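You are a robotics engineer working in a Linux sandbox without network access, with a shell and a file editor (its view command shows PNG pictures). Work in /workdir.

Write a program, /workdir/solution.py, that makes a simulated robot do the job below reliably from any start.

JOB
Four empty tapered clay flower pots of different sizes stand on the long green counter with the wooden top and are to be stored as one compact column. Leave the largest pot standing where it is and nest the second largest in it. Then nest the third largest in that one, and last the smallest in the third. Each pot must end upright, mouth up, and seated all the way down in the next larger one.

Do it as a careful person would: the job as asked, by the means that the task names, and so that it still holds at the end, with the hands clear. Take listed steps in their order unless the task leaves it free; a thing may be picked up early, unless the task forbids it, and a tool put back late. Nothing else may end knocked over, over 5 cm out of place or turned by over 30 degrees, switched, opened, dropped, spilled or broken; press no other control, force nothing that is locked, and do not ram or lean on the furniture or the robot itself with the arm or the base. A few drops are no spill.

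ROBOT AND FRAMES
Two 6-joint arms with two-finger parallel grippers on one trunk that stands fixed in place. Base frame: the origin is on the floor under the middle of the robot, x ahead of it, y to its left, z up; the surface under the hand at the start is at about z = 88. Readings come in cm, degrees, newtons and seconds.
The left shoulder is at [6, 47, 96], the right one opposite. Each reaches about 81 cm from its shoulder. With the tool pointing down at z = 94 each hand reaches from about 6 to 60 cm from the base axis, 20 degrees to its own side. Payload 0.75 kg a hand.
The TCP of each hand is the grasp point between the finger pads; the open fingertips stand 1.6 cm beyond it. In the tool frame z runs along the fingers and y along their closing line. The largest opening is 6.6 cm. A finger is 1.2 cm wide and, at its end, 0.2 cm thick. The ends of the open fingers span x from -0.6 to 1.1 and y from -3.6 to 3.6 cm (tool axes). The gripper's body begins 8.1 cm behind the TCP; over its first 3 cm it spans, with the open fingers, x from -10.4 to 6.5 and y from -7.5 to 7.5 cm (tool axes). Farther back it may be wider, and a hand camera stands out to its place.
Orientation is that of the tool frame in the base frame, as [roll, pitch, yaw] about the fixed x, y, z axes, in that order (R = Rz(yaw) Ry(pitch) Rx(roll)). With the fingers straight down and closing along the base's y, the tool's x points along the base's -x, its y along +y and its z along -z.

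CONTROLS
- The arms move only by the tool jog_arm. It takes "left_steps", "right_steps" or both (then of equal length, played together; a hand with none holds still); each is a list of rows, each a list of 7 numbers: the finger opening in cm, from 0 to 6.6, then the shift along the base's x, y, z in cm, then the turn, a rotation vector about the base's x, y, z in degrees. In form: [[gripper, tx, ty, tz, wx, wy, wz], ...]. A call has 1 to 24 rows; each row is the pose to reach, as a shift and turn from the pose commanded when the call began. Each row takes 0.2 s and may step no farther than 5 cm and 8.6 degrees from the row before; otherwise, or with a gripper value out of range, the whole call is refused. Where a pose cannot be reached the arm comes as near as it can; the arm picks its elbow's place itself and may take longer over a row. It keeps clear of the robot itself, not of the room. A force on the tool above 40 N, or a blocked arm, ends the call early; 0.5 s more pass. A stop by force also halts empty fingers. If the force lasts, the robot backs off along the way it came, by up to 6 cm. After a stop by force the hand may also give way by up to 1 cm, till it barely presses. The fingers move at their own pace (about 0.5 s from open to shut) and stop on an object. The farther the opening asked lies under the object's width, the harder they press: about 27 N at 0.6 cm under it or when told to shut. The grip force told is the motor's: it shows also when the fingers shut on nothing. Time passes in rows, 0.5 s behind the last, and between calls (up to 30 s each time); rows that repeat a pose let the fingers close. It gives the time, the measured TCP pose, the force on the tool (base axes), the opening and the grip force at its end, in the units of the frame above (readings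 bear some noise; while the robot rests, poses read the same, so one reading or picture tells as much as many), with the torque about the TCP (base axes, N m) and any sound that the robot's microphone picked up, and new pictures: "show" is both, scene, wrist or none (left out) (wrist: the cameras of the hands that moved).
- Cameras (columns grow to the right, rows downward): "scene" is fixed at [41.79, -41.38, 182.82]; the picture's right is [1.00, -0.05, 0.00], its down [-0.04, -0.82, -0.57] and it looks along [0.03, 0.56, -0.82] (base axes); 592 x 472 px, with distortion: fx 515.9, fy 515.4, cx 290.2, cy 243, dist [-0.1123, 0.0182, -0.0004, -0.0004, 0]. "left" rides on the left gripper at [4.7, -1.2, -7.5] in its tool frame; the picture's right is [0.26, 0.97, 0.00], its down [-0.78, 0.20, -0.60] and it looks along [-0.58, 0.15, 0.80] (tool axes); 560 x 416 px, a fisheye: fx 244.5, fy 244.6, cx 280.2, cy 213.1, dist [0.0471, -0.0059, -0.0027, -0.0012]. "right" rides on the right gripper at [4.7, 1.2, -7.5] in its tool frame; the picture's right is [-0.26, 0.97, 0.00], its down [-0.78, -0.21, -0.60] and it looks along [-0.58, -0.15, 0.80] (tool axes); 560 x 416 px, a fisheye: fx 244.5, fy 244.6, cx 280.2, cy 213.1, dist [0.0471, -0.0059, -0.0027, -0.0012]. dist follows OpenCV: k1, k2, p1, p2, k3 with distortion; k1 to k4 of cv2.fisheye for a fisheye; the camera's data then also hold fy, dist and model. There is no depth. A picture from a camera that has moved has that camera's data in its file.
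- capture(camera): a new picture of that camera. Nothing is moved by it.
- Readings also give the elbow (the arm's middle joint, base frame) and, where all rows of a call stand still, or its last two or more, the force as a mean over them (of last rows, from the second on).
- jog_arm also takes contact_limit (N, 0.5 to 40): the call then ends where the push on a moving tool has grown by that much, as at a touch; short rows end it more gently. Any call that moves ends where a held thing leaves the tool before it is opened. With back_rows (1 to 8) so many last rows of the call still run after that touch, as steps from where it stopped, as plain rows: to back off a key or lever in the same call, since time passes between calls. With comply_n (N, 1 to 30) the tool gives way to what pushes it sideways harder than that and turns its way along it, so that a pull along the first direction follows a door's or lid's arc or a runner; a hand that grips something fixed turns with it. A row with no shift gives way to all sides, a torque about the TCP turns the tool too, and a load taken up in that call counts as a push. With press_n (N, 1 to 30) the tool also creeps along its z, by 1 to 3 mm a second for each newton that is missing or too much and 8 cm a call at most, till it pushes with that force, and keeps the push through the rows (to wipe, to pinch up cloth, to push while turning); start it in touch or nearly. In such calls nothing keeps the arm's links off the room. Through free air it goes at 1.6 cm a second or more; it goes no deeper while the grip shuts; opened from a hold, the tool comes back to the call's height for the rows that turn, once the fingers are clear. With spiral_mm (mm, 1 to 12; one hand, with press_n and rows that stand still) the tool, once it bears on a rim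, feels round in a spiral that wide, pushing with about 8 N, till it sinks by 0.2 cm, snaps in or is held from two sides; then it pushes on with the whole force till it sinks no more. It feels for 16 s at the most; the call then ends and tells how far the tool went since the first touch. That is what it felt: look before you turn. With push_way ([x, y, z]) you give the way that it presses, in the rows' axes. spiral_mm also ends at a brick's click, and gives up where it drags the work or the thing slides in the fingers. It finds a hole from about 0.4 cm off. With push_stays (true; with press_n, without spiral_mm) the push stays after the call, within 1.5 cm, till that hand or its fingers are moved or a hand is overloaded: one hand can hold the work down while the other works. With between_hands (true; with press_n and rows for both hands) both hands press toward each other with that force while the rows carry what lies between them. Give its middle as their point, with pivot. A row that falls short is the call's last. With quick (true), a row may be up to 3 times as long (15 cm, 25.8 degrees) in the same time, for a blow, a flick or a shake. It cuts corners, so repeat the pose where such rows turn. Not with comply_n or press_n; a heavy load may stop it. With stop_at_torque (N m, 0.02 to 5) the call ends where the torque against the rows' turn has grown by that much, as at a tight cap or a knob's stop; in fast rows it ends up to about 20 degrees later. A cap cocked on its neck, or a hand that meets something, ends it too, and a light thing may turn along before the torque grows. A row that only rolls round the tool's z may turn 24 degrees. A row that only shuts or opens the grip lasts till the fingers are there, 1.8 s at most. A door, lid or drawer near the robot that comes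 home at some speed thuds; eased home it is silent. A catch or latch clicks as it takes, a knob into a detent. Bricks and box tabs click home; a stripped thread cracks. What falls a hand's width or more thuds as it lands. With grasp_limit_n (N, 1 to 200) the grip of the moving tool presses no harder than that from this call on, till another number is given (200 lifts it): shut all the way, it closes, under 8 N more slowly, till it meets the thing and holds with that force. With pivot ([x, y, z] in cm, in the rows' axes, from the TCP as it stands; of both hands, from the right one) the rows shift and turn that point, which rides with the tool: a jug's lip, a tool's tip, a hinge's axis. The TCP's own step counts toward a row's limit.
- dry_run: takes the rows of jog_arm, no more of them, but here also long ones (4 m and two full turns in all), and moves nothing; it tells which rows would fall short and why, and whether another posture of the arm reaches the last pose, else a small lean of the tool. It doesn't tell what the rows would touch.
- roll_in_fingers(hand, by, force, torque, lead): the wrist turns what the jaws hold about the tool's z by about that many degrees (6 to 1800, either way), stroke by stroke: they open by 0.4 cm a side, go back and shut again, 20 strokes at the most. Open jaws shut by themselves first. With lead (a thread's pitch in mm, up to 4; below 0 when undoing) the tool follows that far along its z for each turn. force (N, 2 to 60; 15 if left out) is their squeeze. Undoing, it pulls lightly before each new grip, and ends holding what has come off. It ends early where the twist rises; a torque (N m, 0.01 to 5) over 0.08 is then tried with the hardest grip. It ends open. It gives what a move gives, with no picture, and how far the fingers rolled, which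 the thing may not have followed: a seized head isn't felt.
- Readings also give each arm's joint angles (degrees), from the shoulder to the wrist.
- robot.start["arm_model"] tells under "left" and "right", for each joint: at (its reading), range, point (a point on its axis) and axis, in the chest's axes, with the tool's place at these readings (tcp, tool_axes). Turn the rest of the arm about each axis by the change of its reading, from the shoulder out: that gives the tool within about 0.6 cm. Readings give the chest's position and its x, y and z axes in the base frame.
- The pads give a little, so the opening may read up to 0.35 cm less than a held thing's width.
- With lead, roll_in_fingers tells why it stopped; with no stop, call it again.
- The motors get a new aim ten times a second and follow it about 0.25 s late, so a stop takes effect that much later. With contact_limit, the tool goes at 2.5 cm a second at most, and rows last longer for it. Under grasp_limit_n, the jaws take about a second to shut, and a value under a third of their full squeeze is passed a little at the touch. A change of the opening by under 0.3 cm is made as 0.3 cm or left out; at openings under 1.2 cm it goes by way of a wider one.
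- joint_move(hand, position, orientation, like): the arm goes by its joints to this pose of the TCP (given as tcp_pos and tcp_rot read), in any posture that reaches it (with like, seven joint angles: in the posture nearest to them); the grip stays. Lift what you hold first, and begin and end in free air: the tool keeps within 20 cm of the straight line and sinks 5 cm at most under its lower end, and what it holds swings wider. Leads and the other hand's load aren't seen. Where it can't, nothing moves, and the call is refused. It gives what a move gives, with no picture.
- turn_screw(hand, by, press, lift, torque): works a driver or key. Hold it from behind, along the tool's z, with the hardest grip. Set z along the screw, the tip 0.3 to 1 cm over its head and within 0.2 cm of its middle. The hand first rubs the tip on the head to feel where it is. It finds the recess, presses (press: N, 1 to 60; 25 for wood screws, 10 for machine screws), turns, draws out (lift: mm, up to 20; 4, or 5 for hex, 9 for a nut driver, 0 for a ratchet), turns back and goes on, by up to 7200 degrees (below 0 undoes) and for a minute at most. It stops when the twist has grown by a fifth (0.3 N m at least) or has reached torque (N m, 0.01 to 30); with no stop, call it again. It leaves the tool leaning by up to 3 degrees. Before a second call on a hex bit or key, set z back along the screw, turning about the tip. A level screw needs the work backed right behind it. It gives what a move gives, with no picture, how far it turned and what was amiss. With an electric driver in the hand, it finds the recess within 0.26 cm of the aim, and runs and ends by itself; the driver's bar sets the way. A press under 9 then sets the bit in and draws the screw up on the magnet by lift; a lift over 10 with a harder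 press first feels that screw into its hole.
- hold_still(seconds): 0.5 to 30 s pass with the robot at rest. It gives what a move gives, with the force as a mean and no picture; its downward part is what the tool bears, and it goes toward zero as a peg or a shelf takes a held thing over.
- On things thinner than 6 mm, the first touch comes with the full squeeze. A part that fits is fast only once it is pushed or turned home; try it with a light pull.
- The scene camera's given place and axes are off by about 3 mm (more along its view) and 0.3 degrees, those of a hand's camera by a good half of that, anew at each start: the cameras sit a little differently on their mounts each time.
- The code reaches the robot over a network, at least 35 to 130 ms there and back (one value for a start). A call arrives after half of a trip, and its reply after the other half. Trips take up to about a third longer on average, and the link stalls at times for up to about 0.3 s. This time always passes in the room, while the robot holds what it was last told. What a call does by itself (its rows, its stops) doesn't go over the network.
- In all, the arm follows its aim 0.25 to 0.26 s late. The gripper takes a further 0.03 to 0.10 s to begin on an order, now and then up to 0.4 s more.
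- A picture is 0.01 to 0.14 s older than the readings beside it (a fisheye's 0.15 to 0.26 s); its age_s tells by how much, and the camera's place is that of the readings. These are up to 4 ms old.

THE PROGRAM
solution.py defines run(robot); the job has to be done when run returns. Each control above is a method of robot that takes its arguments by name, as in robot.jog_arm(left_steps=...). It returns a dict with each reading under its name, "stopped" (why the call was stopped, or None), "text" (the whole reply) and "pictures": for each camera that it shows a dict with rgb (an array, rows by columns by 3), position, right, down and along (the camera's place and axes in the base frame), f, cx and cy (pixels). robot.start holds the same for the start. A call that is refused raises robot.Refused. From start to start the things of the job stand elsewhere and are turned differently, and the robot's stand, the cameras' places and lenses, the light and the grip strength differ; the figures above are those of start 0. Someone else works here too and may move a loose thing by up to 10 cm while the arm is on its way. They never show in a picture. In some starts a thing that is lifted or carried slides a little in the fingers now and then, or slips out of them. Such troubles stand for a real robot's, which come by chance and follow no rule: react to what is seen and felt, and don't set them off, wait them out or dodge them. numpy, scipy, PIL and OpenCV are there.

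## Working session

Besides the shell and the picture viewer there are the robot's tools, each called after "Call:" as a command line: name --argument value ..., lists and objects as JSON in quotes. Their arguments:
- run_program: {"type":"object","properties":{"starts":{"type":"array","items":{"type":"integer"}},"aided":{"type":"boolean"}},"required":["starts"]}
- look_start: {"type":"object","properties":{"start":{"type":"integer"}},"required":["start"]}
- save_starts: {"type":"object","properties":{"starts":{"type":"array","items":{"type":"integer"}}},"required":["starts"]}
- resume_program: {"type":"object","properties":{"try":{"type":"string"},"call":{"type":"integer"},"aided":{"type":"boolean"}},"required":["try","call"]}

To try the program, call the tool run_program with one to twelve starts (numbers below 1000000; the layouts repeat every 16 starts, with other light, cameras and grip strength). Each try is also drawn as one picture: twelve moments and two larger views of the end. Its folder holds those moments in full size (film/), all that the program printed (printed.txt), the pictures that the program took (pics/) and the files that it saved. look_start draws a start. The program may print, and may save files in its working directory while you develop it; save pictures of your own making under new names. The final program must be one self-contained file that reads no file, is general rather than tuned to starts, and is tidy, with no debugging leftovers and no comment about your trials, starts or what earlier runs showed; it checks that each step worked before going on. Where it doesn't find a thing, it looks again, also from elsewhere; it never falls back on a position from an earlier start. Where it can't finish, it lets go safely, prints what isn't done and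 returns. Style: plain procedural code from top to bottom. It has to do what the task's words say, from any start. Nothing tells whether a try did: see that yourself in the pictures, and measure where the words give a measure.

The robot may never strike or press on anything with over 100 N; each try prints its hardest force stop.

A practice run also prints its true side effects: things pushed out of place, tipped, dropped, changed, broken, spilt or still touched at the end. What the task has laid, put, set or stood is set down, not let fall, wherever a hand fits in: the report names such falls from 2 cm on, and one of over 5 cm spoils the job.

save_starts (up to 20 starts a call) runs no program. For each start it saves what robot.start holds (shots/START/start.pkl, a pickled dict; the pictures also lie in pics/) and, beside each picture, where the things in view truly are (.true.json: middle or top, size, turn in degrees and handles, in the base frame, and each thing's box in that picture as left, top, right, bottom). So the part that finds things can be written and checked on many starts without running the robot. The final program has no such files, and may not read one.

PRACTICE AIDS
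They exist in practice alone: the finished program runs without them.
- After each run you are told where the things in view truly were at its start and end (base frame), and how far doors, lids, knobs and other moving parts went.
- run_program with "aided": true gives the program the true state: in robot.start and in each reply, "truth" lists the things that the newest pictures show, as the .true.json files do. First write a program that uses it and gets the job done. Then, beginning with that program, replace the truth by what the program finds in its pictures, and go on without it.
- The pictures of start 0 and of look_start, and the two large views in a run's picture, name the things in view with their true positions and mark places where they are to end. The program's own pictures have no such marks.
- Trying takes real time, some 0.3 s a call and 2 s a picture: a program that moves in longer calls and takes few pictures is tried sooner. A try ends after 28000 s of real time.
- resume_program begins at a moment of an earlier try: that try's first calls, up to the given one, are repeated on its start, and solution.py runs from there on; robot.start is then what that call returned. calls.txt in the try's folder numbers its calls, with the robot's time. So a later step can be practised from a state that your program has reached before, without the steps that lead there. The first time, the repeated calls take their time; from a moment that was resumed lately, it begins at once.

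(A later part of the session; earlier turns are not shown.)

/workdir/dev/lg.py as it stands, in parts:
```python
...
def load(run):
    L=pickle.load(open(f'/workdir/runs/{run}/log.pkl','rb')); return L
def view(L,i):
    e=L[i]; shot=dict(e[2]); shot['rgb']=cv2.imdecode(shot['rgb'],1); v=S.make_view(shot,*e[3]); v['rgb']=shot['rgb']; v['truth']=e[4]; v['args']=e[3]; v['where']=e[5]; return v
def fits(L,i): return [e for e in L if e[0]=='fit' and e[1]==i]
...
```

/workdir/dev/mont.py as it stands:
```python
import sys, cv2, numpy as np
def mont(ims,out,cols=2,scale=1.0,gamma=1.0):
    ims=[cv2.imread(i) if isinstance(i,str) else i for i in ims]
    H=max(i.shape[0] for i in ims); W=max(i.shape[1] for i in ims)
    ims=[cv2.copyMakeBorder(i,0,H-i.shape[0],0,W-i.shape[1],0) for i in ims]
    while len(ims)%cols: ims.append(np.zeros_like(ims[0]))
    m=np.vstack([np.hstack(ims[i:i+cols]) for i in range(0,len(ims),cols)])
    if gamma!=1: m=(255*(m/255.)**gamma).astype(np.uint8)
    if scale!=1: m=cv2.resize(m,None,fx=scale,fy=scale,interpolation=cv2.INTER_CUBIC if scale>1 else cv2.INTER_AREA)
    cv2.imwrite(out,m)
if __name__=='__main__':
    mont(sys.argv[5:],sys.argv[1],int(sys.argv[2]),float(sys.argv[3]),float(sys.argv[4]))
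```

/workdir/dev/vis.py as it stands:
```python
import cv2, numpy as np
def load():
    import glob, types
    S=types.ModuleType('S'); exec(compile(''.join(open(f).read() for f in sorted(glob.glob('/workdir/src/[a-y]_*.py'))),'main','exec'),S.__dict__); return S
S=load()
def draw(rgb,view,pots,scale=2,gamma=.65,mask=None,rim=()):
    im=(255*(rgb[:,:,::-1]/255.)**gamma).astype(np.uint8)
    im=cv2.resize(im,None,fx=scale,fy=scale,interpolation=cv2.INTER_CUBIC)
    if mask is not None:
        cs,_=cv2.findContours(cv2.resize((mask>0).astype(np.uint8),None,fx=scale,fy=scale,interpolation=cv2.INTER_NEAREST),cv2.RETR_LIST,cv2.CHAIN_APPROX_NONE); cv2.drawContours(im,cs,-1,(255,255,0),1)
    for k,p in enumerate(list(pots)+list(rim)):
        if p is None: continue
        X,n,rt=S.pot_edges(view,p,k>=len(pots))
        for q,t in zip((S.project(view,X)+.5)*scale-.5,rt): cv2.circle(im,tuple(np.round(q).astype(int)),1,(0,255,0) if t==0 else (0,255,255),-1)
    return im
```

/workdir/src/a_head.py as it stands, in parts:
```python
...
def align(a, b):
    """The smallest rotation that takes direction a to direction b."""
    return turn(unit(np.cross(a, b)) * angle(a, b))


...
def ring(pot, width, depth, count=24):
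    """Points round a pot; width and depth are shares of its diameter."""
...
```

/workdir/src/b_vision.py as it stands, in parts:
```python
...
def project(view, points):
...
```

```bash
cd /workdir; cat src/f_steps.py; cat dev/x_debug.py dev/lg.py dev/tr.sh dev/ed.py
```

```text
# ---------------------------------------------------------------- looking

def park(state, hand):
    """Take a hand out of the way, if it is not there yet."""
    if gap(read_pose(state, hand)[0], PARKING[hand]) > 5:
        travel(state, hand, (PARKING[hand], tilted(np.eye(3)[0], 15)))


def look_from(state, hand, position, heading, tilt):
    """A picture of the hand's camera from a pose, with the other hand parked and the fingers wide apart."""
    park(state, HANDS[hand == "left"])
    set_fingers(state, hand, WIDE)
    travel(state, hand, (np.array(position, float), tilted(unit(np.array(heading, float)), tilt)))
    return hand_view(state, hand)


def survey_fixtures(state):
    """Find the wall mill and its glass, near which a pot may stand."""
    position, best = [46, -25, 116], 0.33
    for _ in range(3):
        view = look_from(state, "right", position, [1, 0, 0], 65)
        mill, score = find_mill(view)
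        if score > best:
            glass, glass_score = find_glass(view, mill)
            beneath = [*glass[:2], 4, 0, 97] if glass_score > 0.3 else [*mill[:2], 7, 0, 97]
            best, state["fixtures"] = score, np.vstack([MILL + [*mill[:2], 0, 0, 0], beneath])
        if best > 0.5:
            return
        position = [np.clip(mill[0] - 29, 40, 50), np.clip(mill[1] - 3, -45, -12), 116]


def search(state, sizes):
    """Look for pots with the scene camera, then with the arms out of its way, then with the hands' cameras."""
    stations = [("scene",), ("parked",), ("right", [30, -25, 118], [1, 0.4, 0], 10), ("left", [30, 15, 118], [1, -0.5, 0], 10),
                ("right", [42, -28, 114], [1, 0, 0], 20), ("right", [24, -10, 118], [1, 1, 0], 0)]
    for station in stations:
        missing = [size for size in sizes if size not in state["pots"]]
        if not missing:
            return True
        if station[0] == "parked":
            for hand in HANDS:
                park(state, hand)
        view = look_from(state, *station) if station[0] in HANDS else scene_view(state)
        for size, pot in standing_pots(view, missing).items():
            state["pots"][size] = standing(size, pot["mouth"])
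    return all(size in state["pots"] for size in sizes)


def sight(state, hand, view, size, doubt, in_front=()):
    """Measure a pot on the counter in a hand's picture, and by its known axis the hand's lean; tells whether it is there."""
    pot = state["pots"][size]
    fit = refit(view, pot, (doubt, min(doubt, 1.5)), 3 + doubt, open_to(view, in_front))
    if fit["match"] < 0.55 or fit["support"] < 18 or angle(fit["axis"], pot["axis"]) > 12:
        return False
    trust = np.clip(fit["support"] / 100, 0, 0.8)
    position, rotation = hand_pose(state, hand)
    correction = align(fit["axis"], trust * pot["axis"] + (1 - trust) * fit["axis"])
    state["lean"][hand] = state["lean"][hand] @ rotation.T @ correction @ rotation
    state["pots"][size] = make_pot(size, position + correction @ (fit["mouth"] - position), pot["axis"])
    return True


def follow(state, hand, view):
    """Measure how the pot sits in the fingers now; tells whether they still hold it."""
    if state["reading"][hand + "_opening"] < 0.22:
        state["held"] = None
        return False
    pose, mask = hand_pose(state, hand), open_to(view)
    expected = carried(state["held"], pose)
    if gap(expected["mouth"], state["pots"][SIZES[0]]["mouth"]) < 4:
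        if fit_pot(view, expected, expected, (0.01, 0.01, 0.1), mask, (4,), True)["match"] > 0.6:
            return True
    for doubt, lean in ((0.5, 6), (1.5, 16)):
        fit = refit(view, expected, (doubt, doubt), lean, mask)
        if fit["match"] > 0.6:
            state["held"] = in_tool(fit, pose)
            break
    return True


# ---------------------------------------------------------------- the steps

def pick(state, move):
    """Pinch a pot's collar and lift it; tells whether the hand holds it."""
    hand, size = move["hand"], move["held"]["size"]
    park(state, HANDS[hand == "left"])
    set_fingers(state, hand, READY)
    planned = state["pots"][size]

    def pinch():
        return holding(move["held"], state["pots"][size], move["pick_heading"])

    there = travel(state, hand, withdrawn(pinch(), *APPROACH[0]))
    for station, doubt in zip(APPROACH[1:], (3.5, 1.4)):
        if not sight(state, hand, hand_view(state, hand), size, doubt):
            del state["pots"][size]
            return False
        if gap(state["pots"][size]["mouth"], planned["mouth"]) > 3.5:
            return False
        there = reach(state, hand, [withdrawn(pinch(), *station)], step=1.2)
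    for _ in range(3):
        if not sight(state, hand, hand_view(state, hand), size, 0.7):
            there = False
            break
        miss = pinch()[0] - hand_pose(state, hand)[0]
        if abs(miss[2]) < 0.15 and np.linalg.norm(miss) < 0.35:
            break
        there = reach(state, hand, [pinch()], 0.15, 1.0)
    if there:
        state["held"] = in_tool(state["pots"][size], hand_pose(state, hand))
        set_fingers(state, hand, SHUT)
        there = 0.22 < state["reading"][hand + "_opening"] < 1.4
    if not there:
        state["held"] = None
        set_fingers(state, hand, READY)
        reach(state, hand, [shifted(hand_pose(state, hand), 4 * UP)], 1.0)
        return False
    state["origin"] = state["pots"].pop(size)
    reach(state, hand, [shifted(hand_pose(state, hand), 2.2 * UP)], 0.8, 0.8)
    return follow(state, hand, hand_view(state, hand))


def let_go(state, hand):
    """Loosen the fingers and draw them up and back from the pot."""
    set_fingers(state, hand, LOOSE)
    state["held"] = None
    pose = hand_pose(state, hand)
    reach(state, hand, [shifted(pose, 2 * UP), shifted(pose, 4.5 * UP)], 1.0, 1.0)


def set_down(state, hand, goal):
    """Stand the held pot on the counter."""
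    size = goal["size"]
    heading = best_heading(hand, state["held"], goal, APPROACH, obstacles(state))[1]
    travel(state, hand, shifted(holding(state["held"], goal, heading), 2.2 * UP), state["held"])
    if follow(state, hand, hand_view(state, hand)):
        pose = holding(state["held"], goal, heading)
        reach(state, hand, [shifted(pose, 0.8 * UP)], 0.4, 1.0)
        drive(state, hand, [shifted(pose, -0.5 * UP)], 0.4)
        state["pots"][size] = standing(size, carried(state["held"], hand_pose(state, hand))["mouth"])
        let_go(state, hand)


def finger_room(state, pose, size, side):
    """How far above this pose the outer finger meets the rim of a larger pot."""
    face = np.array([[x, side * (0.45 + 0.4 * s), FINGERTIP[2] - s] for s in np.arange(0, 5, 0.05)
                     for x in np.linspace(-0.1 - 0.38 * s, 0.9 + 0.26 * s, 7)])
    points = pose[0] + face @ pose[1].T
    radii = np.linalg.norm(level(points - state["pots"][SIZES[0]]["mouth"]), axis=1)
    return max(np.max(SEATED_RIM[outer] - points[radii > outer / 2 - WALL, 2], initial=0) for outer in SIZES if outer > size)


def lower_into_column(state, move):
    """Carry the held pot to the column, lower it as far as the fingers go and let it go."""
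    hand, side, size = move["hand"], move["side"], state["held"]["size"]
    heading, top = move["put_heading"], entry(size)[0][1]

    def seat():
        return holding(state["held"], goal_of(state, size), heading)

    def check(doubt):
        view = hand_view(state, hand)
        if not follow(state, hand, view):
            return False
        return sight(state, hand, view, SIZES[0], doubt, [carried(state["held"], hand_pose(state, hand))])

    position, rotation = withdrawn(seat(), 8, 0)
    beside = position - side * (9 + size / 2) * unit(level(rotation[:, 1]))
    beside[2] = hand_pose(state, hand)[0][2]
    while clearance(beside, rotation, obstacles(state), state["held"]) < 2.5 and beside[2] < position[2] + top:
        beside[2] += 1
    travel(state, hand, (beside, rotation), state["held"])
    if not check(3.5):
        return False
    over = shifted(seat(), top * UP)
    near = over[0] + 0.75 * level(beside - over[0])
    reach(state, hand, [(level(beside) + near[2] * UP, over[1]), over], 0.3, 1.5)
    for lift in (top - 3.5, 3.6):
        check(1.4)
        if state["held"] is None:
            return False
        reach(state, hand, [withdrawn(seat(), 0, hand_pose(state, hand)[0][2] - seat()[0][2]), shifted(seat(), lift * UP)], 0.25, 1.0)
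    check(0.8)
    if state["held"] is None:
        return False
    pose = seat()
    if size > SIZES[-1]:
        pose = shifted(pose, -0.2 * side * unit(level(pose[1][:, 1])))
    room = finger_room(state, pose, size, side)
    reach(state, hand, [shifted(pose, (room + 0.7) * UP)], 0.2, 0.6)
    drive(state, hand, [shifted(pose, (room - 0.2) * UP)], 0.3)
    let_go(state, hand)
    reach(state, hand, [withdrawn(pose, 5, top)], 1.0)
    return True


def is_seated(state, hand, size):
    """Look into the column and tell whether the pot sits level in it at its full depth."""
    view = hand_view(state, hand)
    mask = open_to(view)
    column = refit(view, state["pots"][SIZES[0]], (1.5, 1.0), 4, mask)
    for outer in SIZES[:SIZES.index(size)]:
        mouth = np.zeros(mask.shape, np.uint8)
        rim = make_pot(outer, column["mouth"] + (SEATED_RIM[outer] - SEATED_RIM[SIZES[0]]) * column["axis"], column["axis"])
        if SEATED_RIM[outer] > SEATED_RIM[size]:
            paint(mouth, view, ring(rim, 1 - 2 * WALL / outer, 0), 1)
            mask = mask * mouth
    expected = make_pot(size, column["mouth"] + (SEATED_RIM[size] - SEATED_RIM[SIZES[0]]) * column["axis"], column["axis"])
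    rim = refit(view, expected, (0.6, 0.8), 5, mask, True)
    offset = rim["mouth"] - expected["mouth"]
    if rim["match"] < 0.6 or abs(offset @ column["axis"]) > 0.6 or angle(rim["axis"], column["axis"]) > 8:
        return False
    state["off_centre"] = 0.6 * level(offset)
    return True


def nest(state, size):
    """Bring one pot into the column, trying anew after whatever goes wrong; tells whether it is seated."""
    for _ in range(8):
        if not search(state, [SIZES[0], size]):
            return False
        move = plan_move(state, size)
        if move is None:
            return False
        if not pick(state, move):
            continue
        if not move["nesting"]:
            set_down(state, move["hand"], move["goal"])
        elif lower_into_column(state, move) and is_seated(state, move["hand"], size):
            return True
        elif state["held"] is not None:
            set_down(state, move["hand"], state["origin"])
    return False


def run(robot):
    state = {"robot": robot, "reading": robot.start, "pots": {}, "held": None, "off_centre": np.zeros(3),
             "fixtures": np.zeros((0, 5)), "lean": {hand: np.eye(3) for hand in HANDS}, "opening": {hand: WIDE for hand in HANDS}}
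    search(state, SIZES)
    survey_fixtures(state)
    for index, size in enumerate(SIZES[1:], 1):
        if not nest(state, size):
            print("Not done: the pots of", ", ".join(f"{rest:.0f} cm" for rest in SIZES[index:]), "are not nested.")
            break
    for hand in HANDS:
        park(state, hand)
import pickle as _pickle, sys as _sys, traceback as _tb, time as _time
_LOG=[]; _ST={}; _TXT=[]
def _p(*a): _TXT.append(' '.join(str(x) for x in a))
def _f(v,n=1): return '['+' '.join(f'{x:.{n}f}' for x in v)+']'
def _where():
    f=_sys._getframe(2); o=[]
    while f and len(o)<3:
        if not f.f_code.co_name.startswith('_') : o.append(f.f_code.co_name)
        f=f.f_back
    return '<'.join(o)
def _truth(T):
    o=''
    for t in sorted([t for t in T or [] if t['name']=='clay pot' and 'centre' in t],key=lambda t:-t['size'][0]): o+=f" {t['size'][0]:.0f}:{_f(t['centre'])}t{t.get('tilt')}"
    return o
class _Robot:
    def __init__(s,r): s.r=r; s.start=r.start; s.Refused=r.Refused; s.n=0; s.truth=None
    def __getattr__(s,name):
        def call(**k):
            o=getattr(s.r,name)(**k); s.n+=1; s.truth=o.get('truth') or s.truth
            if name!='capture':
                h='left' if 'left_steps' in k else 'right'
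                _LOG.append(('call',s.n,name,k,{a:b for a,b in o.items() if a not in('pictures','truth')}))
                if o['stopped'] or 'out of reach' in o['text']: _p(f'#{s.n} STOP',o['stopped'],'|',o['text'][:200].replace('\n',' '),_where())
            return o
        return call
_mv=make_view
def make_view(shot,*a):
    v=_mv(shot,*a); v['id']=len(_LOG); r=_ST['robot']
    _LOG.append(('view',r.n,{k:x for k,x in shot.items()},a,r.truth,_where())); _p(f"#{r.n} view {v['id']} {_where()}",f'tcp {_f(a[0][0])} open {a[2]}' if a else '',_truth(r.truth)); return v
_rf=refit
def refit(view,pot,doubt,lean,mask,rim_only=False):
    t=_time.time(); f=_rf(view,pot,doubt,lean,mask,rim_only)
    _LOG.append(('fit',view['id'],pot,doubt,lean,np.packbits(mask>0),rim_only,f,_where()))
    _p(f"     fit {pot['size']:.0f} {_where()} at {_f(f['mouth'],2)} d {_f(f['mouth']-pot['mouth'],2)} ax {_f(np.degrees(f['axis'][:2]))} m {f['match']:.2f} n {f['support']:.0f} {_time.time()-t:.1f}s"); return f
def _wrap(name,show):
    g=globals()[name]
    def _w(*a,**k):
        o=g(*a,**k); m=show(o,*a,**k)
        if m: _p(f"#{_ST['robot'].n} {name}:",m)
        return o
    globals()[name]=_w
_wrap('plan_move',lambda m,s,D:'none' if m is None else f"{D} {m['hand']} t{m['tilt']} s{m['side']} c{m['cost']:.0f} nest {m['nesting']} goal {_f(m['goal']['mouth'])}")
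_wrap('find_mill',lambda o,v:f'{_f(o[0])} {o[1]:.2f}')
_wrap('find_glass',lambda o,v,m:f'{_f(o[0][:2])} {o[1]:.2f}')
_wrap('standing_pots',lambda o,*a:' '.join(f"{D:.0f}:{_f(p['mouth'][:2])}{p['score']:.2f}" for D,p in o.items()) or 'none')
_wrap('finger_room',lambda o,*a:f'{o:.2f}')
_wrap('reach',lambda o,s,h,path,*a,**k:'' if o else f"failed miss {_f(hand_pose(s,h)[0]-path[-1][0])} {_where()}")
_wrap('travel',lambda o,*a:'' if o else 'failed')
_wrap('set_fingers',lambda o,s,h,w:f"{w} -> {s['reading'][h+'_opening']} lean {_f(turn_between(np.eye(3),s['lean'][h]))}" if w<2 else '')
for _n in ('pick','lower_into_column','is_seated','nest'): _wrap(_n,lambda o,*a:str(o))
_run=run
def run(robot):
    _ST['robot']=_Robot(robot)
    try: _run(_ST['robot'])
    except Exception: print(_tb.format_exc()[-600:]); _p(_tb.format_exc())
    finally:
        for e in _LOG:
            if e[0]=='view': e[2]['rgb']=cv2.imencode('.png',e[2]['rgb'])[1]
        _pickle.dump(_LOG,open('log.pkl','wb')); open('trace.txt','w').write('\n'.join(_TXT)+'\n')
import pickle,cv2,numpy as np,sys
from vis import S,draw
from mont import mont
def load(run):
    L=pickle.load(open(f'/workdir/runs/{run}/log.pkl','rb')); return L
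def view(L,i):
    e=L[i]; shot=dict(e[2]); shot['rgb']=cv2.imdecode(shot['rgb'],1); v=S.make_view(shot,*e[3]); v['rgb']=shot['rgb']; v['truth']=e[4]; v['args']=e[3]; v['where']=e[5]; return v
def fits(L,i): return [e for e in L if e[0]=='fit' and e[1]==i]
def mask(v,e): return np.unpackbits(e[5])[:v['open'].size].reshape(v['open'].shape).astype(np.float32)
def show(v,F,label,scale=1.2):
    im=draw(v['rgb'],v,[f for f,r in F if not r],scale,rim=[f for f,r in F if r],mask=v['open'] if v['args'] else None)
    if v['args']: im=im[:int(340*scale),int(50*scale):int(510*scale)]
    im=im.copy(); cv2.putText(im,label,(5,18),0,.55,(255,255,255),2); return im
if __name__=='__main__':
    o=[]; sc=1.2; cols=3
    for a in sys.argv[1:]:
        if a.startswith('x'): sc=float(a[1:])
        elif a.startswith('c'): cols=int(a[1:])
        elif '_' in a: L=load(a); run=a
        else:
            v=view(L,int(a)); F=fits(L,int(a))
            o.append(show(v,[(e[7],e[6]) for e in F],f"{run[4:]} {a} "+' '.join(f"{e[7]['size']:.0f}:{e[7]['match']:.2f}" for e in F),sc))
    mont(o,'/workdir/tmp/a.png',cols)
#!/bin/bash
# short trace
for r in "$@"; do echo "== $r"; grep -v ' view ' /workdir/runs/$r/trace.txt | grep -E "STOP|failed|False|none|plan_move|is_seated|Error|finger_room" | cut -c1-170; done
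def sub(p,*pairs):
    p='/workdir/'+p; s=open(p).read()
    for a,b in pairs:
        assert s.count(a)>=1,a
        s=s.replace(a,b)
    open(p,'w').write(s)
```

```bash
cd /workdir; ls runs/009_start3 runs/007_start3; head -c 1500 runs/009_start3/printed.txt; cat runs/009_start3/trace.txt | cut -c1-220 | sed -n 1,60p; python -c "
import json;d=json.load(open('shots/3/pics/000_scene.true.json'));print([t for t in (d if isinstance(d,list) else d['things']) if t['name']=='clay pot'])" 2>&1 | cut -c1-1200
```

```text
runs/007_start3:
calls.txt
film
film.png
log.pkl
pics
printed.txt
solution.py

runs/009_start3:
calls.txt
film
film.png
log.pkl
pics
printed.txt
solution.py
trace.txt
Not done: the pots of 7 cm, 6 cm are not nested.
#1 view 0 scene_view<search<run   11:[48.1 -1.5 92.9]t0 9:[33.1 22.0 92.0]t0 7:[58.7 -25.7 91.1]t0 6:[32.8 -5.9 90.7]t0
#1 standing_pots: 6:[32.4 -5.9]1.09 9:[32.7 22.0]1.08 11:[47.7 -1.5]1.06 7:[58.1 -25.9]0.94
#5 view 4 hand_view<look_from<survey_fixtures tcp [45.9 -25.1 115.9] open 6.6  11:[48.1 -1.5 92.9]t0 9:[33.1 22.0 92.0]t0 7:[58.7 -25.7 91.1]t0 6:[32.8 -5.9 90.7]t0
#5 find_mill: [69.4 -19.7 5.4 2.0 -0.5] 0.54
#5 find_glass: [73.9 -20.7] 0.33
#5 plan_move: 9.0 left t42 s-1 c16 nest True goal [47.7 -1.5 97.7]
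#9 view 8 hand_view<pick<nest tcp [24.6 25.0 101.1] open 2.99  11:[48.1 -1.5 92.9]t0 9:[33.1 22.0 92.0]t0 7:[58.7 -25.7 91.1]t0 6:[32.8 -5.9 90.7]t0
     fit 9 sight<pick<nest at [32.54 21.33 97.09] d [-0.17 -0.64 0.99] ax [-1.8 1.5] m 0.93 n 75 0.1s
#13 view 13 hand_view<pick<nest tcp [28.9 19.0 99.8] open 2.99  11:[48.1 -1.5 92.9]t0 9:[33.1 22.0 92.0]t0 7:[58.7 -25.7 91.1]t0 6:[32.8 -5.9 90.7]t0
     fit 9 sight<pick<nest at [32.57 21.66 96.59] d [0.13 0.24 -0.25] ax [-0.4 0.6] m 0.89 n 93 0.1s
#15 view 16 hand_view<pick<nest tcp [29.1 19.1 97.2] open 2.99  11:[48.1 -1.5 92.9]t0 9:[33.1 22.0 92.0]t0 7:[58.7 -25.7 91.1]t0 6:[32.8 -5.9 90.7]t0
     fit 9 sight<pick<nest at [32.71 21.87 96.75] d [0.15 0.19 0.17] ax [-0.3 -0.2] m 0.87 n 77 0.1s
#16 set_fingers: 0.0 -> 0.41 lean [0.4 2.3 -0.4]
#18 view 20 hand_view<pick<nest tcp [29.0 19.2 99.5] open 0.41  11:[48.1 -1.5 92.9]t0 9:[32.7 21.6 94.2]t1 7:[58.7 -25.7 91.1]t0 6:[32.8 -5.9 90.7]t0
     fit 9 follow<pick<nest at [32.29 21.39 98.92] d [-0.22 -0.59 -0.05] ax [0.8 0.1] m 0.88 n 60 0.1s
#18 pick: True
#21 view 24 hand_view<check<lower_into_column tcp [53.2 10.0 99.0] open 0.41  11:[48.1 -1.5 92.9]t0 9:[56.8 10.8 93.5]t2 7:[58.7 -25.7 91.1]t0 6:[32.8 -5.9 90.7]t0
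     fit 9 follow<check<lower_into_column at [56.98 11.09 98.33] d [-0.01 -0.05 -0.04] ax [1.0 -0.0] m 0.98 n 67 0.1s
     fit 11 sight<check<lower_into_column at [48.15 -1.51 98.32] d [0.44 -0.01 0.42] ax [-1.2 -0.7] m 0.77 n 42 0.2s
#25 view 30 hand_view<check<lower_into_column tcp [44.4 -2.6 107.9] open 0.41  11:[48.1 -1.5 92.9]t0 9:[48.6 -1.2 102.6]t0 7:[58.7 -25.7 91.1]t0 6:[32.8 -5.9 90.7]t0
     fit 9 follow<check<lower_into_column at [48.13 -1.52 107.25] d [-0.11 0.04 -0.06] ax [0.8 -0.9] m 0.78 n 54 0.2s
     fit 11 sight<check<lower_into_column at [48.04 -1.91 98.28] d [-0.10 -0.40 -0.14] ax [1.8 1.6] m 0.80 n 45 0.1s
#29 view 36 hand_view<check<lower_into_column tcp [44.5 -2.9 104.5] open 0.41  11:[48.1 -1.5 92.9]t0 9:[48.5 -1.8 99.3]t2 7:[58.7 -25.7 91.1]t0 6:[32.8 -5.9 90.7]t0
     fit 9 follow<check<lower_into_column at [48.21 -1.82 103.93] d [0.03 0.01 -0.04] ax [1.5 -0.6] m 0.76 n 54 0.2s
     fit 11 sight<check<lower_into_column at [47.99 -1.62 98.48] d [-0.18 0.16 0.14] ax [-0.7 -0.8] m 0.93 n 61 0.1s
#32 view 41 hand_view<check<lower_into_column tcp [44.4 -2.7 101.9] open 0.41  11:[48.1 -1.5 92.9]t0 9:[48.5 -1.8 96.8]t3 7:[58.7 -25.7 91.1]t0 6:[32.8 -5.9 90.7]t0
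     fit 9 follow<check<lower_into_column at [48.11 -1.72 101.48] d [-0.03 -0.02 0.06] ax [-1.9 1.4] m 0.66 n 46 0.2s
     fit 11 sight<check<lower_into_column at [47.99 -1.51 98.39] d [0.04 0.17 -0.05] ax [0.2 -1.0] m 0.97 n 59 0.1s
#32 finger_room: 0.53
#37 set_fingers: 1.3 -> 1.29 lean [0.5 1.7 -0.5]
#39 lower_into_column: True
#40 view 51 hand_view<is_seated<nest tcp [42.5 2.0 108.3] open 1.33  11:[48.0 -1.6 92.9]t0 9:[48.0 -1.6 92.9]t0 7:[58.7 -25.7 91.1]t0 6:[32.8 -5.9 90.7]t0
     fit 11 is_seated<nest<run at [47.88 -2.12 98.26] d [-0.12 -0.58 -0.13] ax [0.5 0.0] m 0.87 n 90 0.1s
     fit 9 is_seated<nest<run at [47.89 -2.15 97.48] d [0.02 -0.03 -0.53] ax [-0.4 0.8] m 0.90 n 76 0.0s
#40 is_seated: True
#40 nest: True
#40 plan_move: 7.0 right t36 s1 c16 nest True goal [48.0 -1.6 96.8]
#46 view 59 hand_view<pick<nest tcp [53.2 -32.0 100.0] open 2.99  11:[48.0 -1.6 92.9]t0 9:[48.0 -1.6 92.9]t0 7:[58.7 -25.7 91.1]t0 6:[32.8 -5.9 90.7]t0
     fit 7 sight<pick<nest at [59.69 -26.15 94.77] d [1.55 -0.28 0.47] ax [0.8 -1.4] m 0.82 n 51 0.1s
#48 view 62 hand_view<pick<nest tcp [56.4 -25.4 98.5] open 2.99  11:[48.0 -1.6 92.9]t0 9:[48.0 -1.6 92.9]t0 7:[58.7 -25.7 91.1]t0 6:[32.8 -5.9 90.7]t0
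     fit 7 sight<pick<nest at [58.99 -26.02 94.72] d [-0.74 0.20 -0.03] ax [0.1 -2.2] m 0.84 n 95 0.1s
#50 view 65 hand_view<pick<nest tcp [55.7 -25.5 95.3] open 2.99  11:[48.0 -1.6 92.9]t0 9:[48.0 -1.6 92.9]t0 7:[58.7 -25.7 91.1]t0 6:[32.8 -5.9 90.7]t0
     fit 7 sight<pick<nest at [59.14 -26.48 94.80] d [0.15 -0.34 0.06] ax [-0.1 -0.2] m 0.85 n 79 0.1s
#54 view 70 hand_view<pick<nest tcp [56.0 -25.8 95.5] open 2.99  11:[48.0 -1.6 92.9]t0 9:[48.0 -1.6 92.9]t0 7:[58.7 -25.7 91.1]t0 6:[32.8 -5.9 90.7]t0
     fit 7 sight<pick<nest at [59.07 -26.42 94.74] d [-0.07 0.06 -0.06] ax [0.2 -0.4] m 0.84 n 82 0.1s
#55 set_fingers: 0.0 -> 0.65 lean [1.1 2.7 -0.8]
#57 view 74 hand_view<pick<nest tcp [56.0 -25.9 97.2] open 0.61  11:[48.0 -1.6 92.9]t0 9:[48.0 -1.6 92.9]t0 7:[58.6 -25.6 92.6]t2 6:[32.8 -5.9 90.7]t0
     fit 7 follow<pick<nest at [59.08 -26.27 96.22] d [-0.09 0.23 -0.13] ax [1.3 -0.2] m 0.73 n 53 0.2s
#57 pick: True
#59 view 77 hand_view<check<lower_into_column tcp [52.5 -13.3 97.5] open 0.61  11:[48.0 -1.6 92.9]t0 9:[48.0 -1.6 92.9]t0 7:[55.3 -13.7 93.0]t1 6:[32.8 -5.9 90.7]t0
     fit 7 follow<check<lower_into_column at [55.37 -14.27 96.60] d [-0.06 -0.08 -0.01] ax [-0.1 -0.2] m 0.82 n 61 0.1s
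     fit 11 sight<check<lower_into_column at [49.11 -1.38 98.37] d [1.11 0.16 -0.02] ax [0.1 -0.5] m 0.89 n 27 0.1s
#63 view 83 hand_view<check<lower_into_column tcp [46.2 -0.4 106.5] open 0.61  11:[48.0 -1.6 92.9]t0 9:[48.0 -1.6 92.9]t0 7:[49.4 -1.2 102.1]t1 6:[32.8 -5.9 90.7]t0
     fit 7 follow<check<lower_into_column at [48.95 -1.38 105.70] d [-0.16 -0.06 0.05] ax [2.1 -0.5] m 0.74 n 54 0.2s
     fit 11 sight<check<lower_into_column at [47.80 -1.55 97.97] d [-1.31 -0.17 -0.37] ax [1.0 -0.9] m 0.90 n 56 0.1s
#67 view 89 hand_view<check<lower_into_column tcp [45.2 -0.7 103.2] open 0.61  11:[48.0 -1.6 92.9]t0 9:[48.0 -1.6 92.9]t0 7:[48.5 -1.2 98.8]t3 6:[32.8 -5.9 90.7]t0
     fit 7 follow<check<lower_into_column at [47.92 -1.63 102.55] d [-0.16 -0.06 0.07] ax [-0.4 -1.6] m 0.73 n 54 0.2s
     fit 11 sight<check<lower_into_column at [47.97 -1.82 98.12] d [0.08 -0.20 0.12] ax [1.1 -0.3] m 0.88 n 62 0.1s
#71 view 95 hand_view<check<lower_into_column tcp [45.3 -0.9 100.9] open 0.61  11:[48.0 -1.6 92.9]t0 9:[48.0 -1.6 92.9]t0 7:[48.4 -1.4 96.5]t2 6:[32.8 -5.9 90.7]t0
     fit 7 follow<check<lower_into_column at [48.30 -1.73 100.12] d [0.29 0.06 -0.20] ax [-1.0 1.2] m 0.67 n 51 0.2s
[{'name': 'clay pot', 'centre': [33.1, 22.0, 92.0], 'size': [9.0, 9.0, 8.1], 'yaw': 67.0, 'tilt': 0, 'foot_top_z': [88.0, 96.1], 'box': [239, 204, 277, 248]}, {'name': 'clay pot', 'centre': [58.7, -25.7, 91.1], 'size': [7.0, 7.0, 6.3], 'yaw': -40.0, 'tilt': 0, 'foot_top_z': [88.0, 94.3], 'box': [381, 365, 426, 416]}, {'name': 'clay pot', 'top': [33.1, 22.0, 88.5], 'size': [3.7, 3.7], 'yaw': 67.0}, {'name': 'clay pot', 'centre': [32.8, -5.9, 90.7], 'size': [6.0, 6.0, 5.4], 'yaw': -20.0, 'tilt': 0, 'foot_top_z': [88.0, 93.4], 'box': [235, 294, 266, 330]}, {'name': 'clay pot', 'top': [58.7, -25.7, 88.5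], 'size': [2.7, 2.7], 'yaw': -40.0}, {'name': 'clay pot', 'centre': [48.1, -1.5, 92.9], 'size': [11.0, 11.0, 9.9], 'yaw': -179.0, 'tilt': 0, 'foot_top_z': [88.0, 97.9], 'box': [301, 254, 358, 319]}]
```

```bash
cd /workdir/dev; cat > t_seat.py <<'E'
import pickle,sys,glob,numpy as np
for r in sys.argv[1:]:
    L=pickle.load(open(f'/workdir/runs/{r}/log.pkl','rb')); last=None
    for i,e in enumerate(L):
        if e[0]=='view' and e[4]:
            P={t['size'][0]:t for t in e[4] if t['name']=='clay pot' and 'centre' in t}
            P={round(k):v for k,v in P.items()}
            if 11 not in P: continue
            o=''
            for D,O in ((9,11),(7,9),(6,7)):
                if D in P and O in P and np.hypot(*(np.array(P[D]['centre'])-P[11]['centre'])[:2])<2 and P[D]['centre'][2]<98:
                    o+=f" | {D}: d {np.round(np.array(P[D]['centre'])-P[O]['centre'],1)[:2]} z {P[D]['foot_top_z']} t{P[D]['tilt']} dyaw {(P[D]['yaw']-P[O]['yaw']):.0f} ={((P[D]['yaw']-P[O]['yaw'])+22.5)%45-22.5:.1f}"
            if o and o!=last: print(r,i,e[5][:22],o)
            last=o
E
python t_seat.py 008_start0 008_start8 009_start0 009_start13 009_start3 009_start8 | cut -c1-200 | head -70; python -c "
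import json;d=json.load(open('/workdir/shots/3/pics/000_scene.true.json'));print([t for t in (d if isinstance(d,list) else d['things']) if t['name']=='clay pot' and 'top' in t])"
```

```text
008_start0 40 hand_view<check<lower_  | 9: d [ 0.1 -0.2] z [90.2, 98.7] t2 dyaw 58 =13.0
008_start0 48 hand_view<is_seated<ne  | 9: d [ 0.  -0.1] z [89.5, 97.6] t0 dyaw 56 =11.0
008_start8 37 hand_view<check<lower_  | 9: d [0.6 0.3] z [92.4, 101.7] t6 dyaw -77 =13.0
008_start8 43 hand_view<check<lower_  | 9: d [0.2 0.2] z [90.3, 98.8] t2 dyaw -77 =13.0
008_start8 50 hand_view<is_seated<ne  | 9: d [0.1 0. ] z [89.5, 97.6] t0 dyaw -79 =11.0
009_start0 38 hand_view<check<lower_  | 9: d [ 0.  -0.1] z [93.3, 102.1] t5 dyaw -53 =-8.0
009_start0 48 hand_view<is_seated<ne  | 9: d [0.1 0. ] z [89.4, 97.6] t0 dyaw -53 =-8.0
009_start0 113 hand_view<check<lower_  | 9: d [0.1 0. ] z [89.4, 97.6] t0 dyaw -53 =-8.0 | 7: d [ 0.1 -0.1] z [94.0, 101.3] t6 dyaw -198 =-18.0
009_start0 124 hand_view<is_seated<ne  | 9: d [0.1 0.1] z [89.4, 97.7] t1 dyaw -52 =-7.0 | 7: d [0.2 0. ] z [90.9, 97.4] t2 dyaw -197 =-17.0
009_start13 41 hand_view<check<lower_  | 9: d [0.4 0.1] z [93.4, 102.1] t3 dyaw -38 =7.0
009_start13 49 hand_view<is_seated<ne  | 9: d [ 0.1 -0.2] z [89.4, 97.7] t1 dyaw -36 =9.0
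009_start13 84 hand_view<check<lower_  | 9: d [ 0.1 -0.2] z [89.4, 97.7] t1 dyaw -36 =9.0 | 7: d [0.4 0.2] z [94.3, 101.0] t3 dyaw 140 =5.0
009_start13 94 hand_view<is_seated<ne  | 9: d [ 0.  -0.1] z [89.5, 97.6] t0 dyaw -38 =7.0 | 7: d [0.  0.1] z [90.0, 96.4] t0 dyaw 135 =0.0
009_start3 41 hand_view<check<lower_  | 9: d [ 0.4 -0.3] z [92.5, 101.0] t3 dyaw 223 =-2.0
009_start3 51 hand_view<is_seated<ne  | 9: d [0. 0.] z [88.8, 97.0] t0 dyaw -135 =0.0
009_start3 95 hand_view<check<lower_  | 9: d [0. 0.] z [88.8, 97.0] t0 dyaw -135 =0.0 | 7: d [0.4 0.2] z [93.2, 99.8] t2 dyaw -88 =2.0
009_start3 103 hand_view<is_seated<ne  | 9: d [0. 0.] z [88.8, 97.0] t0 dyaw 225 =0.0 | 7: d [0. 0.] z [89.4, 95.7] t0 dyaw -90 =0.0
009_start8 38 hand_view<check<lower_  | 9: d [0.7 0.2] z [93.2, 102.1] t4 dyaw -79 =11.0
009_start8 46 hand_view<is_seated<ne  | 9: d [ 0.2 -0.1] z [89.4, 97.7] t1 dyaw -81 =9.0
009_start8 268 hand_view<check<lower_  | 9: d [ 0.1 -0.1] z [89.4, 97.7] t1 dyaw -81 =9.0
009_start8 274 hand_view<check<lower_  | 9: d [ 0.1 -0.2] z [89.4, 97.7] t1 dyaw -82 =8.0
009_start8 293 hand_view<is_seated<ne  | 9: d [0. 0.] z [88.8, 97.0] t0 dyaw -90 =0.0
[{'name': 'clay pot', 'top': [33.1, 22.0, 88.5], 'size': [3.7, 3.7], 'yaw': 67.0}, {'name': 'clay pot', 'top': [58.7, -25.7, 88.5], 'size': [2.7, 2.7], 'yaw': -40.0}]
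```

```bash
cd /workdir/dev; python - <<'E'
from lg import *
L=load('009_start3'); v=view(L,51); v2=view(L,13)
o=[]
for w,D in ((v,11),(v2,9)):
    f=[e for e in fits(L,w is v and 51 or 13)][0][7]
    p=S.project(w,S.ring(f,1.05,0)); x0,y0=p.min(0).astype(int)-5; x1,y1=p.max(0).astype(int)+25
    im=w['rgb'][max(y0,0):y1,max(x0,0):x1]; im=cv2.resize(im,None,fx=640/im.shape[1],fy=640/im.shape[1],interpolation=cv2.INTER_CUBIC); o.append(im)
h=max(i.shape[0] for i in o)
cv2.imwrite('/workdir/tmp/a.png',np.hstack([np.pad(i,((0,h-i.shape[0]),(0,0),(0,0))) for i in o])[...,::-1])
E
```

```text
(no output)
```

View /workdir/tmp/a.png

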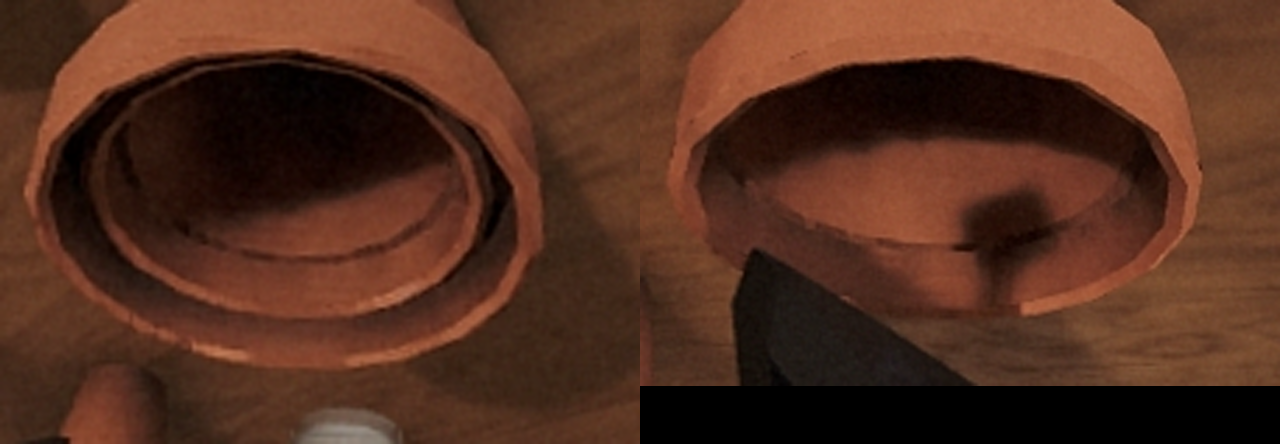

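```bash
cd /workdir/dev; python - <<'E'
import json,glob
s=set()
for f in glob.glob('/workdir/shots/*/pics/*.true.json'):
    d=json.load(open(f))
    for t in (d if isinstance(d,list) else d['things']):
        if t['name']=='clay pot' and 'top' in t: s.add((t['top'][2],tuple(t['size'])))
print(s)
E
cat > polar.py <<'E'
from lg import *
def polar(v,f,r0,r1,n=720,dz=0):
    a=np.linspace(0,2*np.pi,n,endpoint=False); r=np.arange(r0,r1,0.02)
    R=S.align(S.UP,f['axis']); sp=np.stack([np.cos(a),np.sin(a),0*a],1)@R.T
    P=f['mouth']+dz*f['axis']+r[:,None,None]*sp[None]
    px=S.project(v,P).astype(np.float32)
    return cv2.remap(v['rgb'],px[...,0],px[...,1],cv2.INTER_CUBIC)
if __name__=='__main__':
    o=[]
    for run,i in (('009_start3',13),('009_start3',16),('009_start3',62),('009_start3',65),('009_start3',51),('009_start3',103)):
        L=load(run); v=view(L,i); e=fits(L,i)[0]; f=e[7]; R=f['size']/2
        t=[t for t in v['truth'] if t['name']=='clay pot' and 'centre' in t and round(t['size'][0])==f['size']][0]
        im=polar(v,f,R-1.1,R+.5,1440).copy()
        for k in range(16):
            x=int((t['yaw']+22.5*k)%360*4); cv2.line(im,(x,72),(x,80),(0,255,0) if k%2==0 else (0,0,255),1)
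        for y in (30,55): im[y,::12]=255
        o.append(im)
    cv2.imwrite('/workdir/tmp/a.png',np.vstack(o)[...,::-1])
E
python polar.py
```

```text
{(88.5, (4.6, 4.6)), (88.5, (3.7, 3.7)), (88.5, (2.7, 2.7))}
```

View /workdir/tmp/a.png

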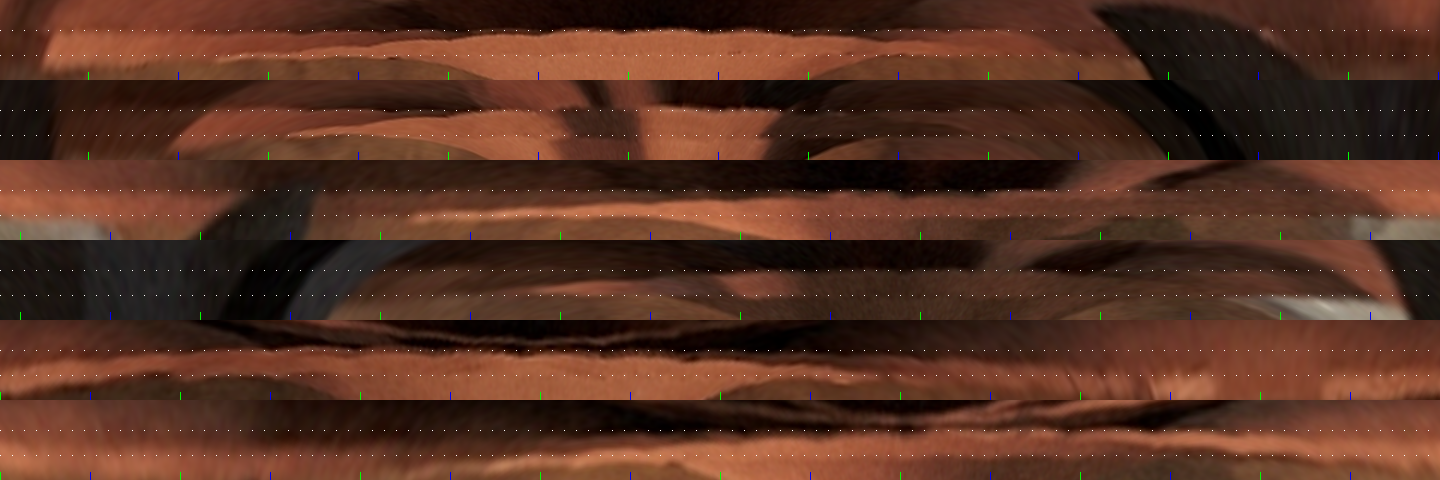

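```bash
cd /workdir; for r in runs/00[2-5]*; do echo == $r; tail -n 6 $r/printed.txt | cut -c1-260; done; ls runs/003_start0 runs/004_start8
```

```text
== runs/002_start0
right_joint angles: [53.9, 39.7, 0.0, 18.3, -0.5, 123.0, 74.6]
right_elbow: [19.99, -27.81, 115.29]
chest position: [-0.01, -0.01, 95.99]
chest axes: [[1.0, 0.0, 0.0], [0.0, 1.0, 0.0], [0.0, 0.0, 1.0]]
dict_keys(['stopped', 'text', 'taken', 'truth', 'pictures']) taken
{'stopped': None, 'text': 'right hand would fall short: row 1 (row 1: joint 5 at its end (1 is at the shoulder); short by 22.7 cm and 0.0 degrees; no clear posture reaches the last pose from here)', 'right hand would fall short': 'row 1 (row 1: joint 5 at its 
== runs/003_start0
front [29.45, -1.5, 114.76] [166.9, 87.5, 76.7] [30.01, -10.2, 108.24] [179.7, 1.4, 90.2] 1.5 None
pot0 [38.36, 6.62, 104.81] [-179.6, 0.4, 127.7] [28.16, -21.43, 109.65] [-179.4, -1.7, 179.7] 6.56 None
pot20 [37.66, 7.59, 100.5] [179.7, 18.3, 128.7] [28.16, -21.46, 109.66] [-179.4, -1.7, 179.7] 6.56 None
pot45 [36.34, 9.18, 101.46] [179.9, 45.2, 128.8] [28.14, -21.49, 109.66] [-179.4, -1.7, 179.7] 6.56 None
pot45 [34.96, 10.89, 98.12] [-179.9, 45.3, 128.8] [28.13, -21.51, 109.67] [-179.4, -1.7, 179.7] 6.56 None
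pot65 [35.12, 10.77, 99.21] [-179.4, 65.0, 129.4] [28.12, -21.55, 109.68] [-179.4, -1.7, 179.7] 6.56 None
== runs/004_start8
low [44.61, -3.15, 96.57] [179.0, 29.2, -134.4] F [5.2, 9.3, 32.4] op 0.65 33.4 | [46.6, -4.8, 93.7] 4 [90.8, 96.6] | [46.2, -4.8, 93.0] 1 
lower [44.62, -2.96, 96.57] [178.7, 30.2, -134.6] F [3.1, 6.7, 37.9] op 0.65 32.9 | [46.7, -4.7, 93.7] 4 [90.8, 96.7] | [46.2, -4.7, 93.1] 2 
lower [44.6, -2.95, 96.59] [178.4, 30.7, -134.8] F [-7.0, -7.8, -5.4] op 0.65 32.9 | [46.7, -4.6, 93.8] 4 [90.8, 96.7] | [46.3, -4.7, 93.1] 2 stopped in row 2 (right hand): the force on the tool passed its limit at 42 N (the readings are from after the stop); 
end [44.6, -2.95, 96.59] [178.4, 30.7, -134.8] F [-7.0, -7.8, -5.4] op 0.65 32.9 | [46.7, -4.7, 93.8] 4 [90.8, 96.7] | [46.2, -4.7, 93.1] 2 stopped in row 2 (right hand): the force on the tool passed its limit at 42 N (the readings are from after the stop); th
open [44.71, -3.03, 96.63] [178.6, 30.7, -134.8] F [9.2, 8.3, 4.1] op 1.26 0.1 | [46.2, -5.0, 93.1] 1 [90.4, 95.9] | [46.0, -5.0, 93.0] 1 
up [44.86, -2.91, 101.98] [178.7, 29.1, -134.9] F [-3.1, -4.2, -9.8] op 1.26 0.1 | [46.3, -5.0, 93.1] 0 [90.3, 95.8] | [46.0, -5.0, 92.9] 0 
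== runs/005_start1
== runs/005_start23
== runs/005_start8
runs/003_start0:
calls.txt
film
film.png
log.pkl
pics
printed.txt
solution.py

runs/004_start8:
calls.txt
film
film.png
log.pkl
pics
printed.txt
solution.py
```

```bash
cd /workdir/dev; python - <<'E'
from lg import *
o=[]
for run,i in (('009_start3',103),('009_start13',94),('009_start0',124),('009_start8',293)):
    L=load(run); w=view(L,i); f=fits(L,i)[0][7]
    p=S.project(w,S.ring(f,1.05,0)); x0,y0=p.min(0).astype(int)-5; x1,y1=p.max(0).astype(int)+8
    im=w['rgb'][max(y0,0):y1,max(x0,0):x1]; im=(255*(im/255.)**.7).astype(np.uint8); im=cv2.resize(im,None,fx=640/im.shape[1],fy=640/im.shape[1],interpolation=cv2.INTER_CUBIC); o.append(im)
h=max(i.shape[0] for i in o); o=[np.pad(i,((0,h-i.shape[0]),(0,0),(0,0))) for i in o]
cv2.imwrite('/workdir/tmp/a.png',np.vstack([np.hstack(o[:2]),np.hstack(o[2:])])[...,::-1])
E
```

```text
(no output)
```

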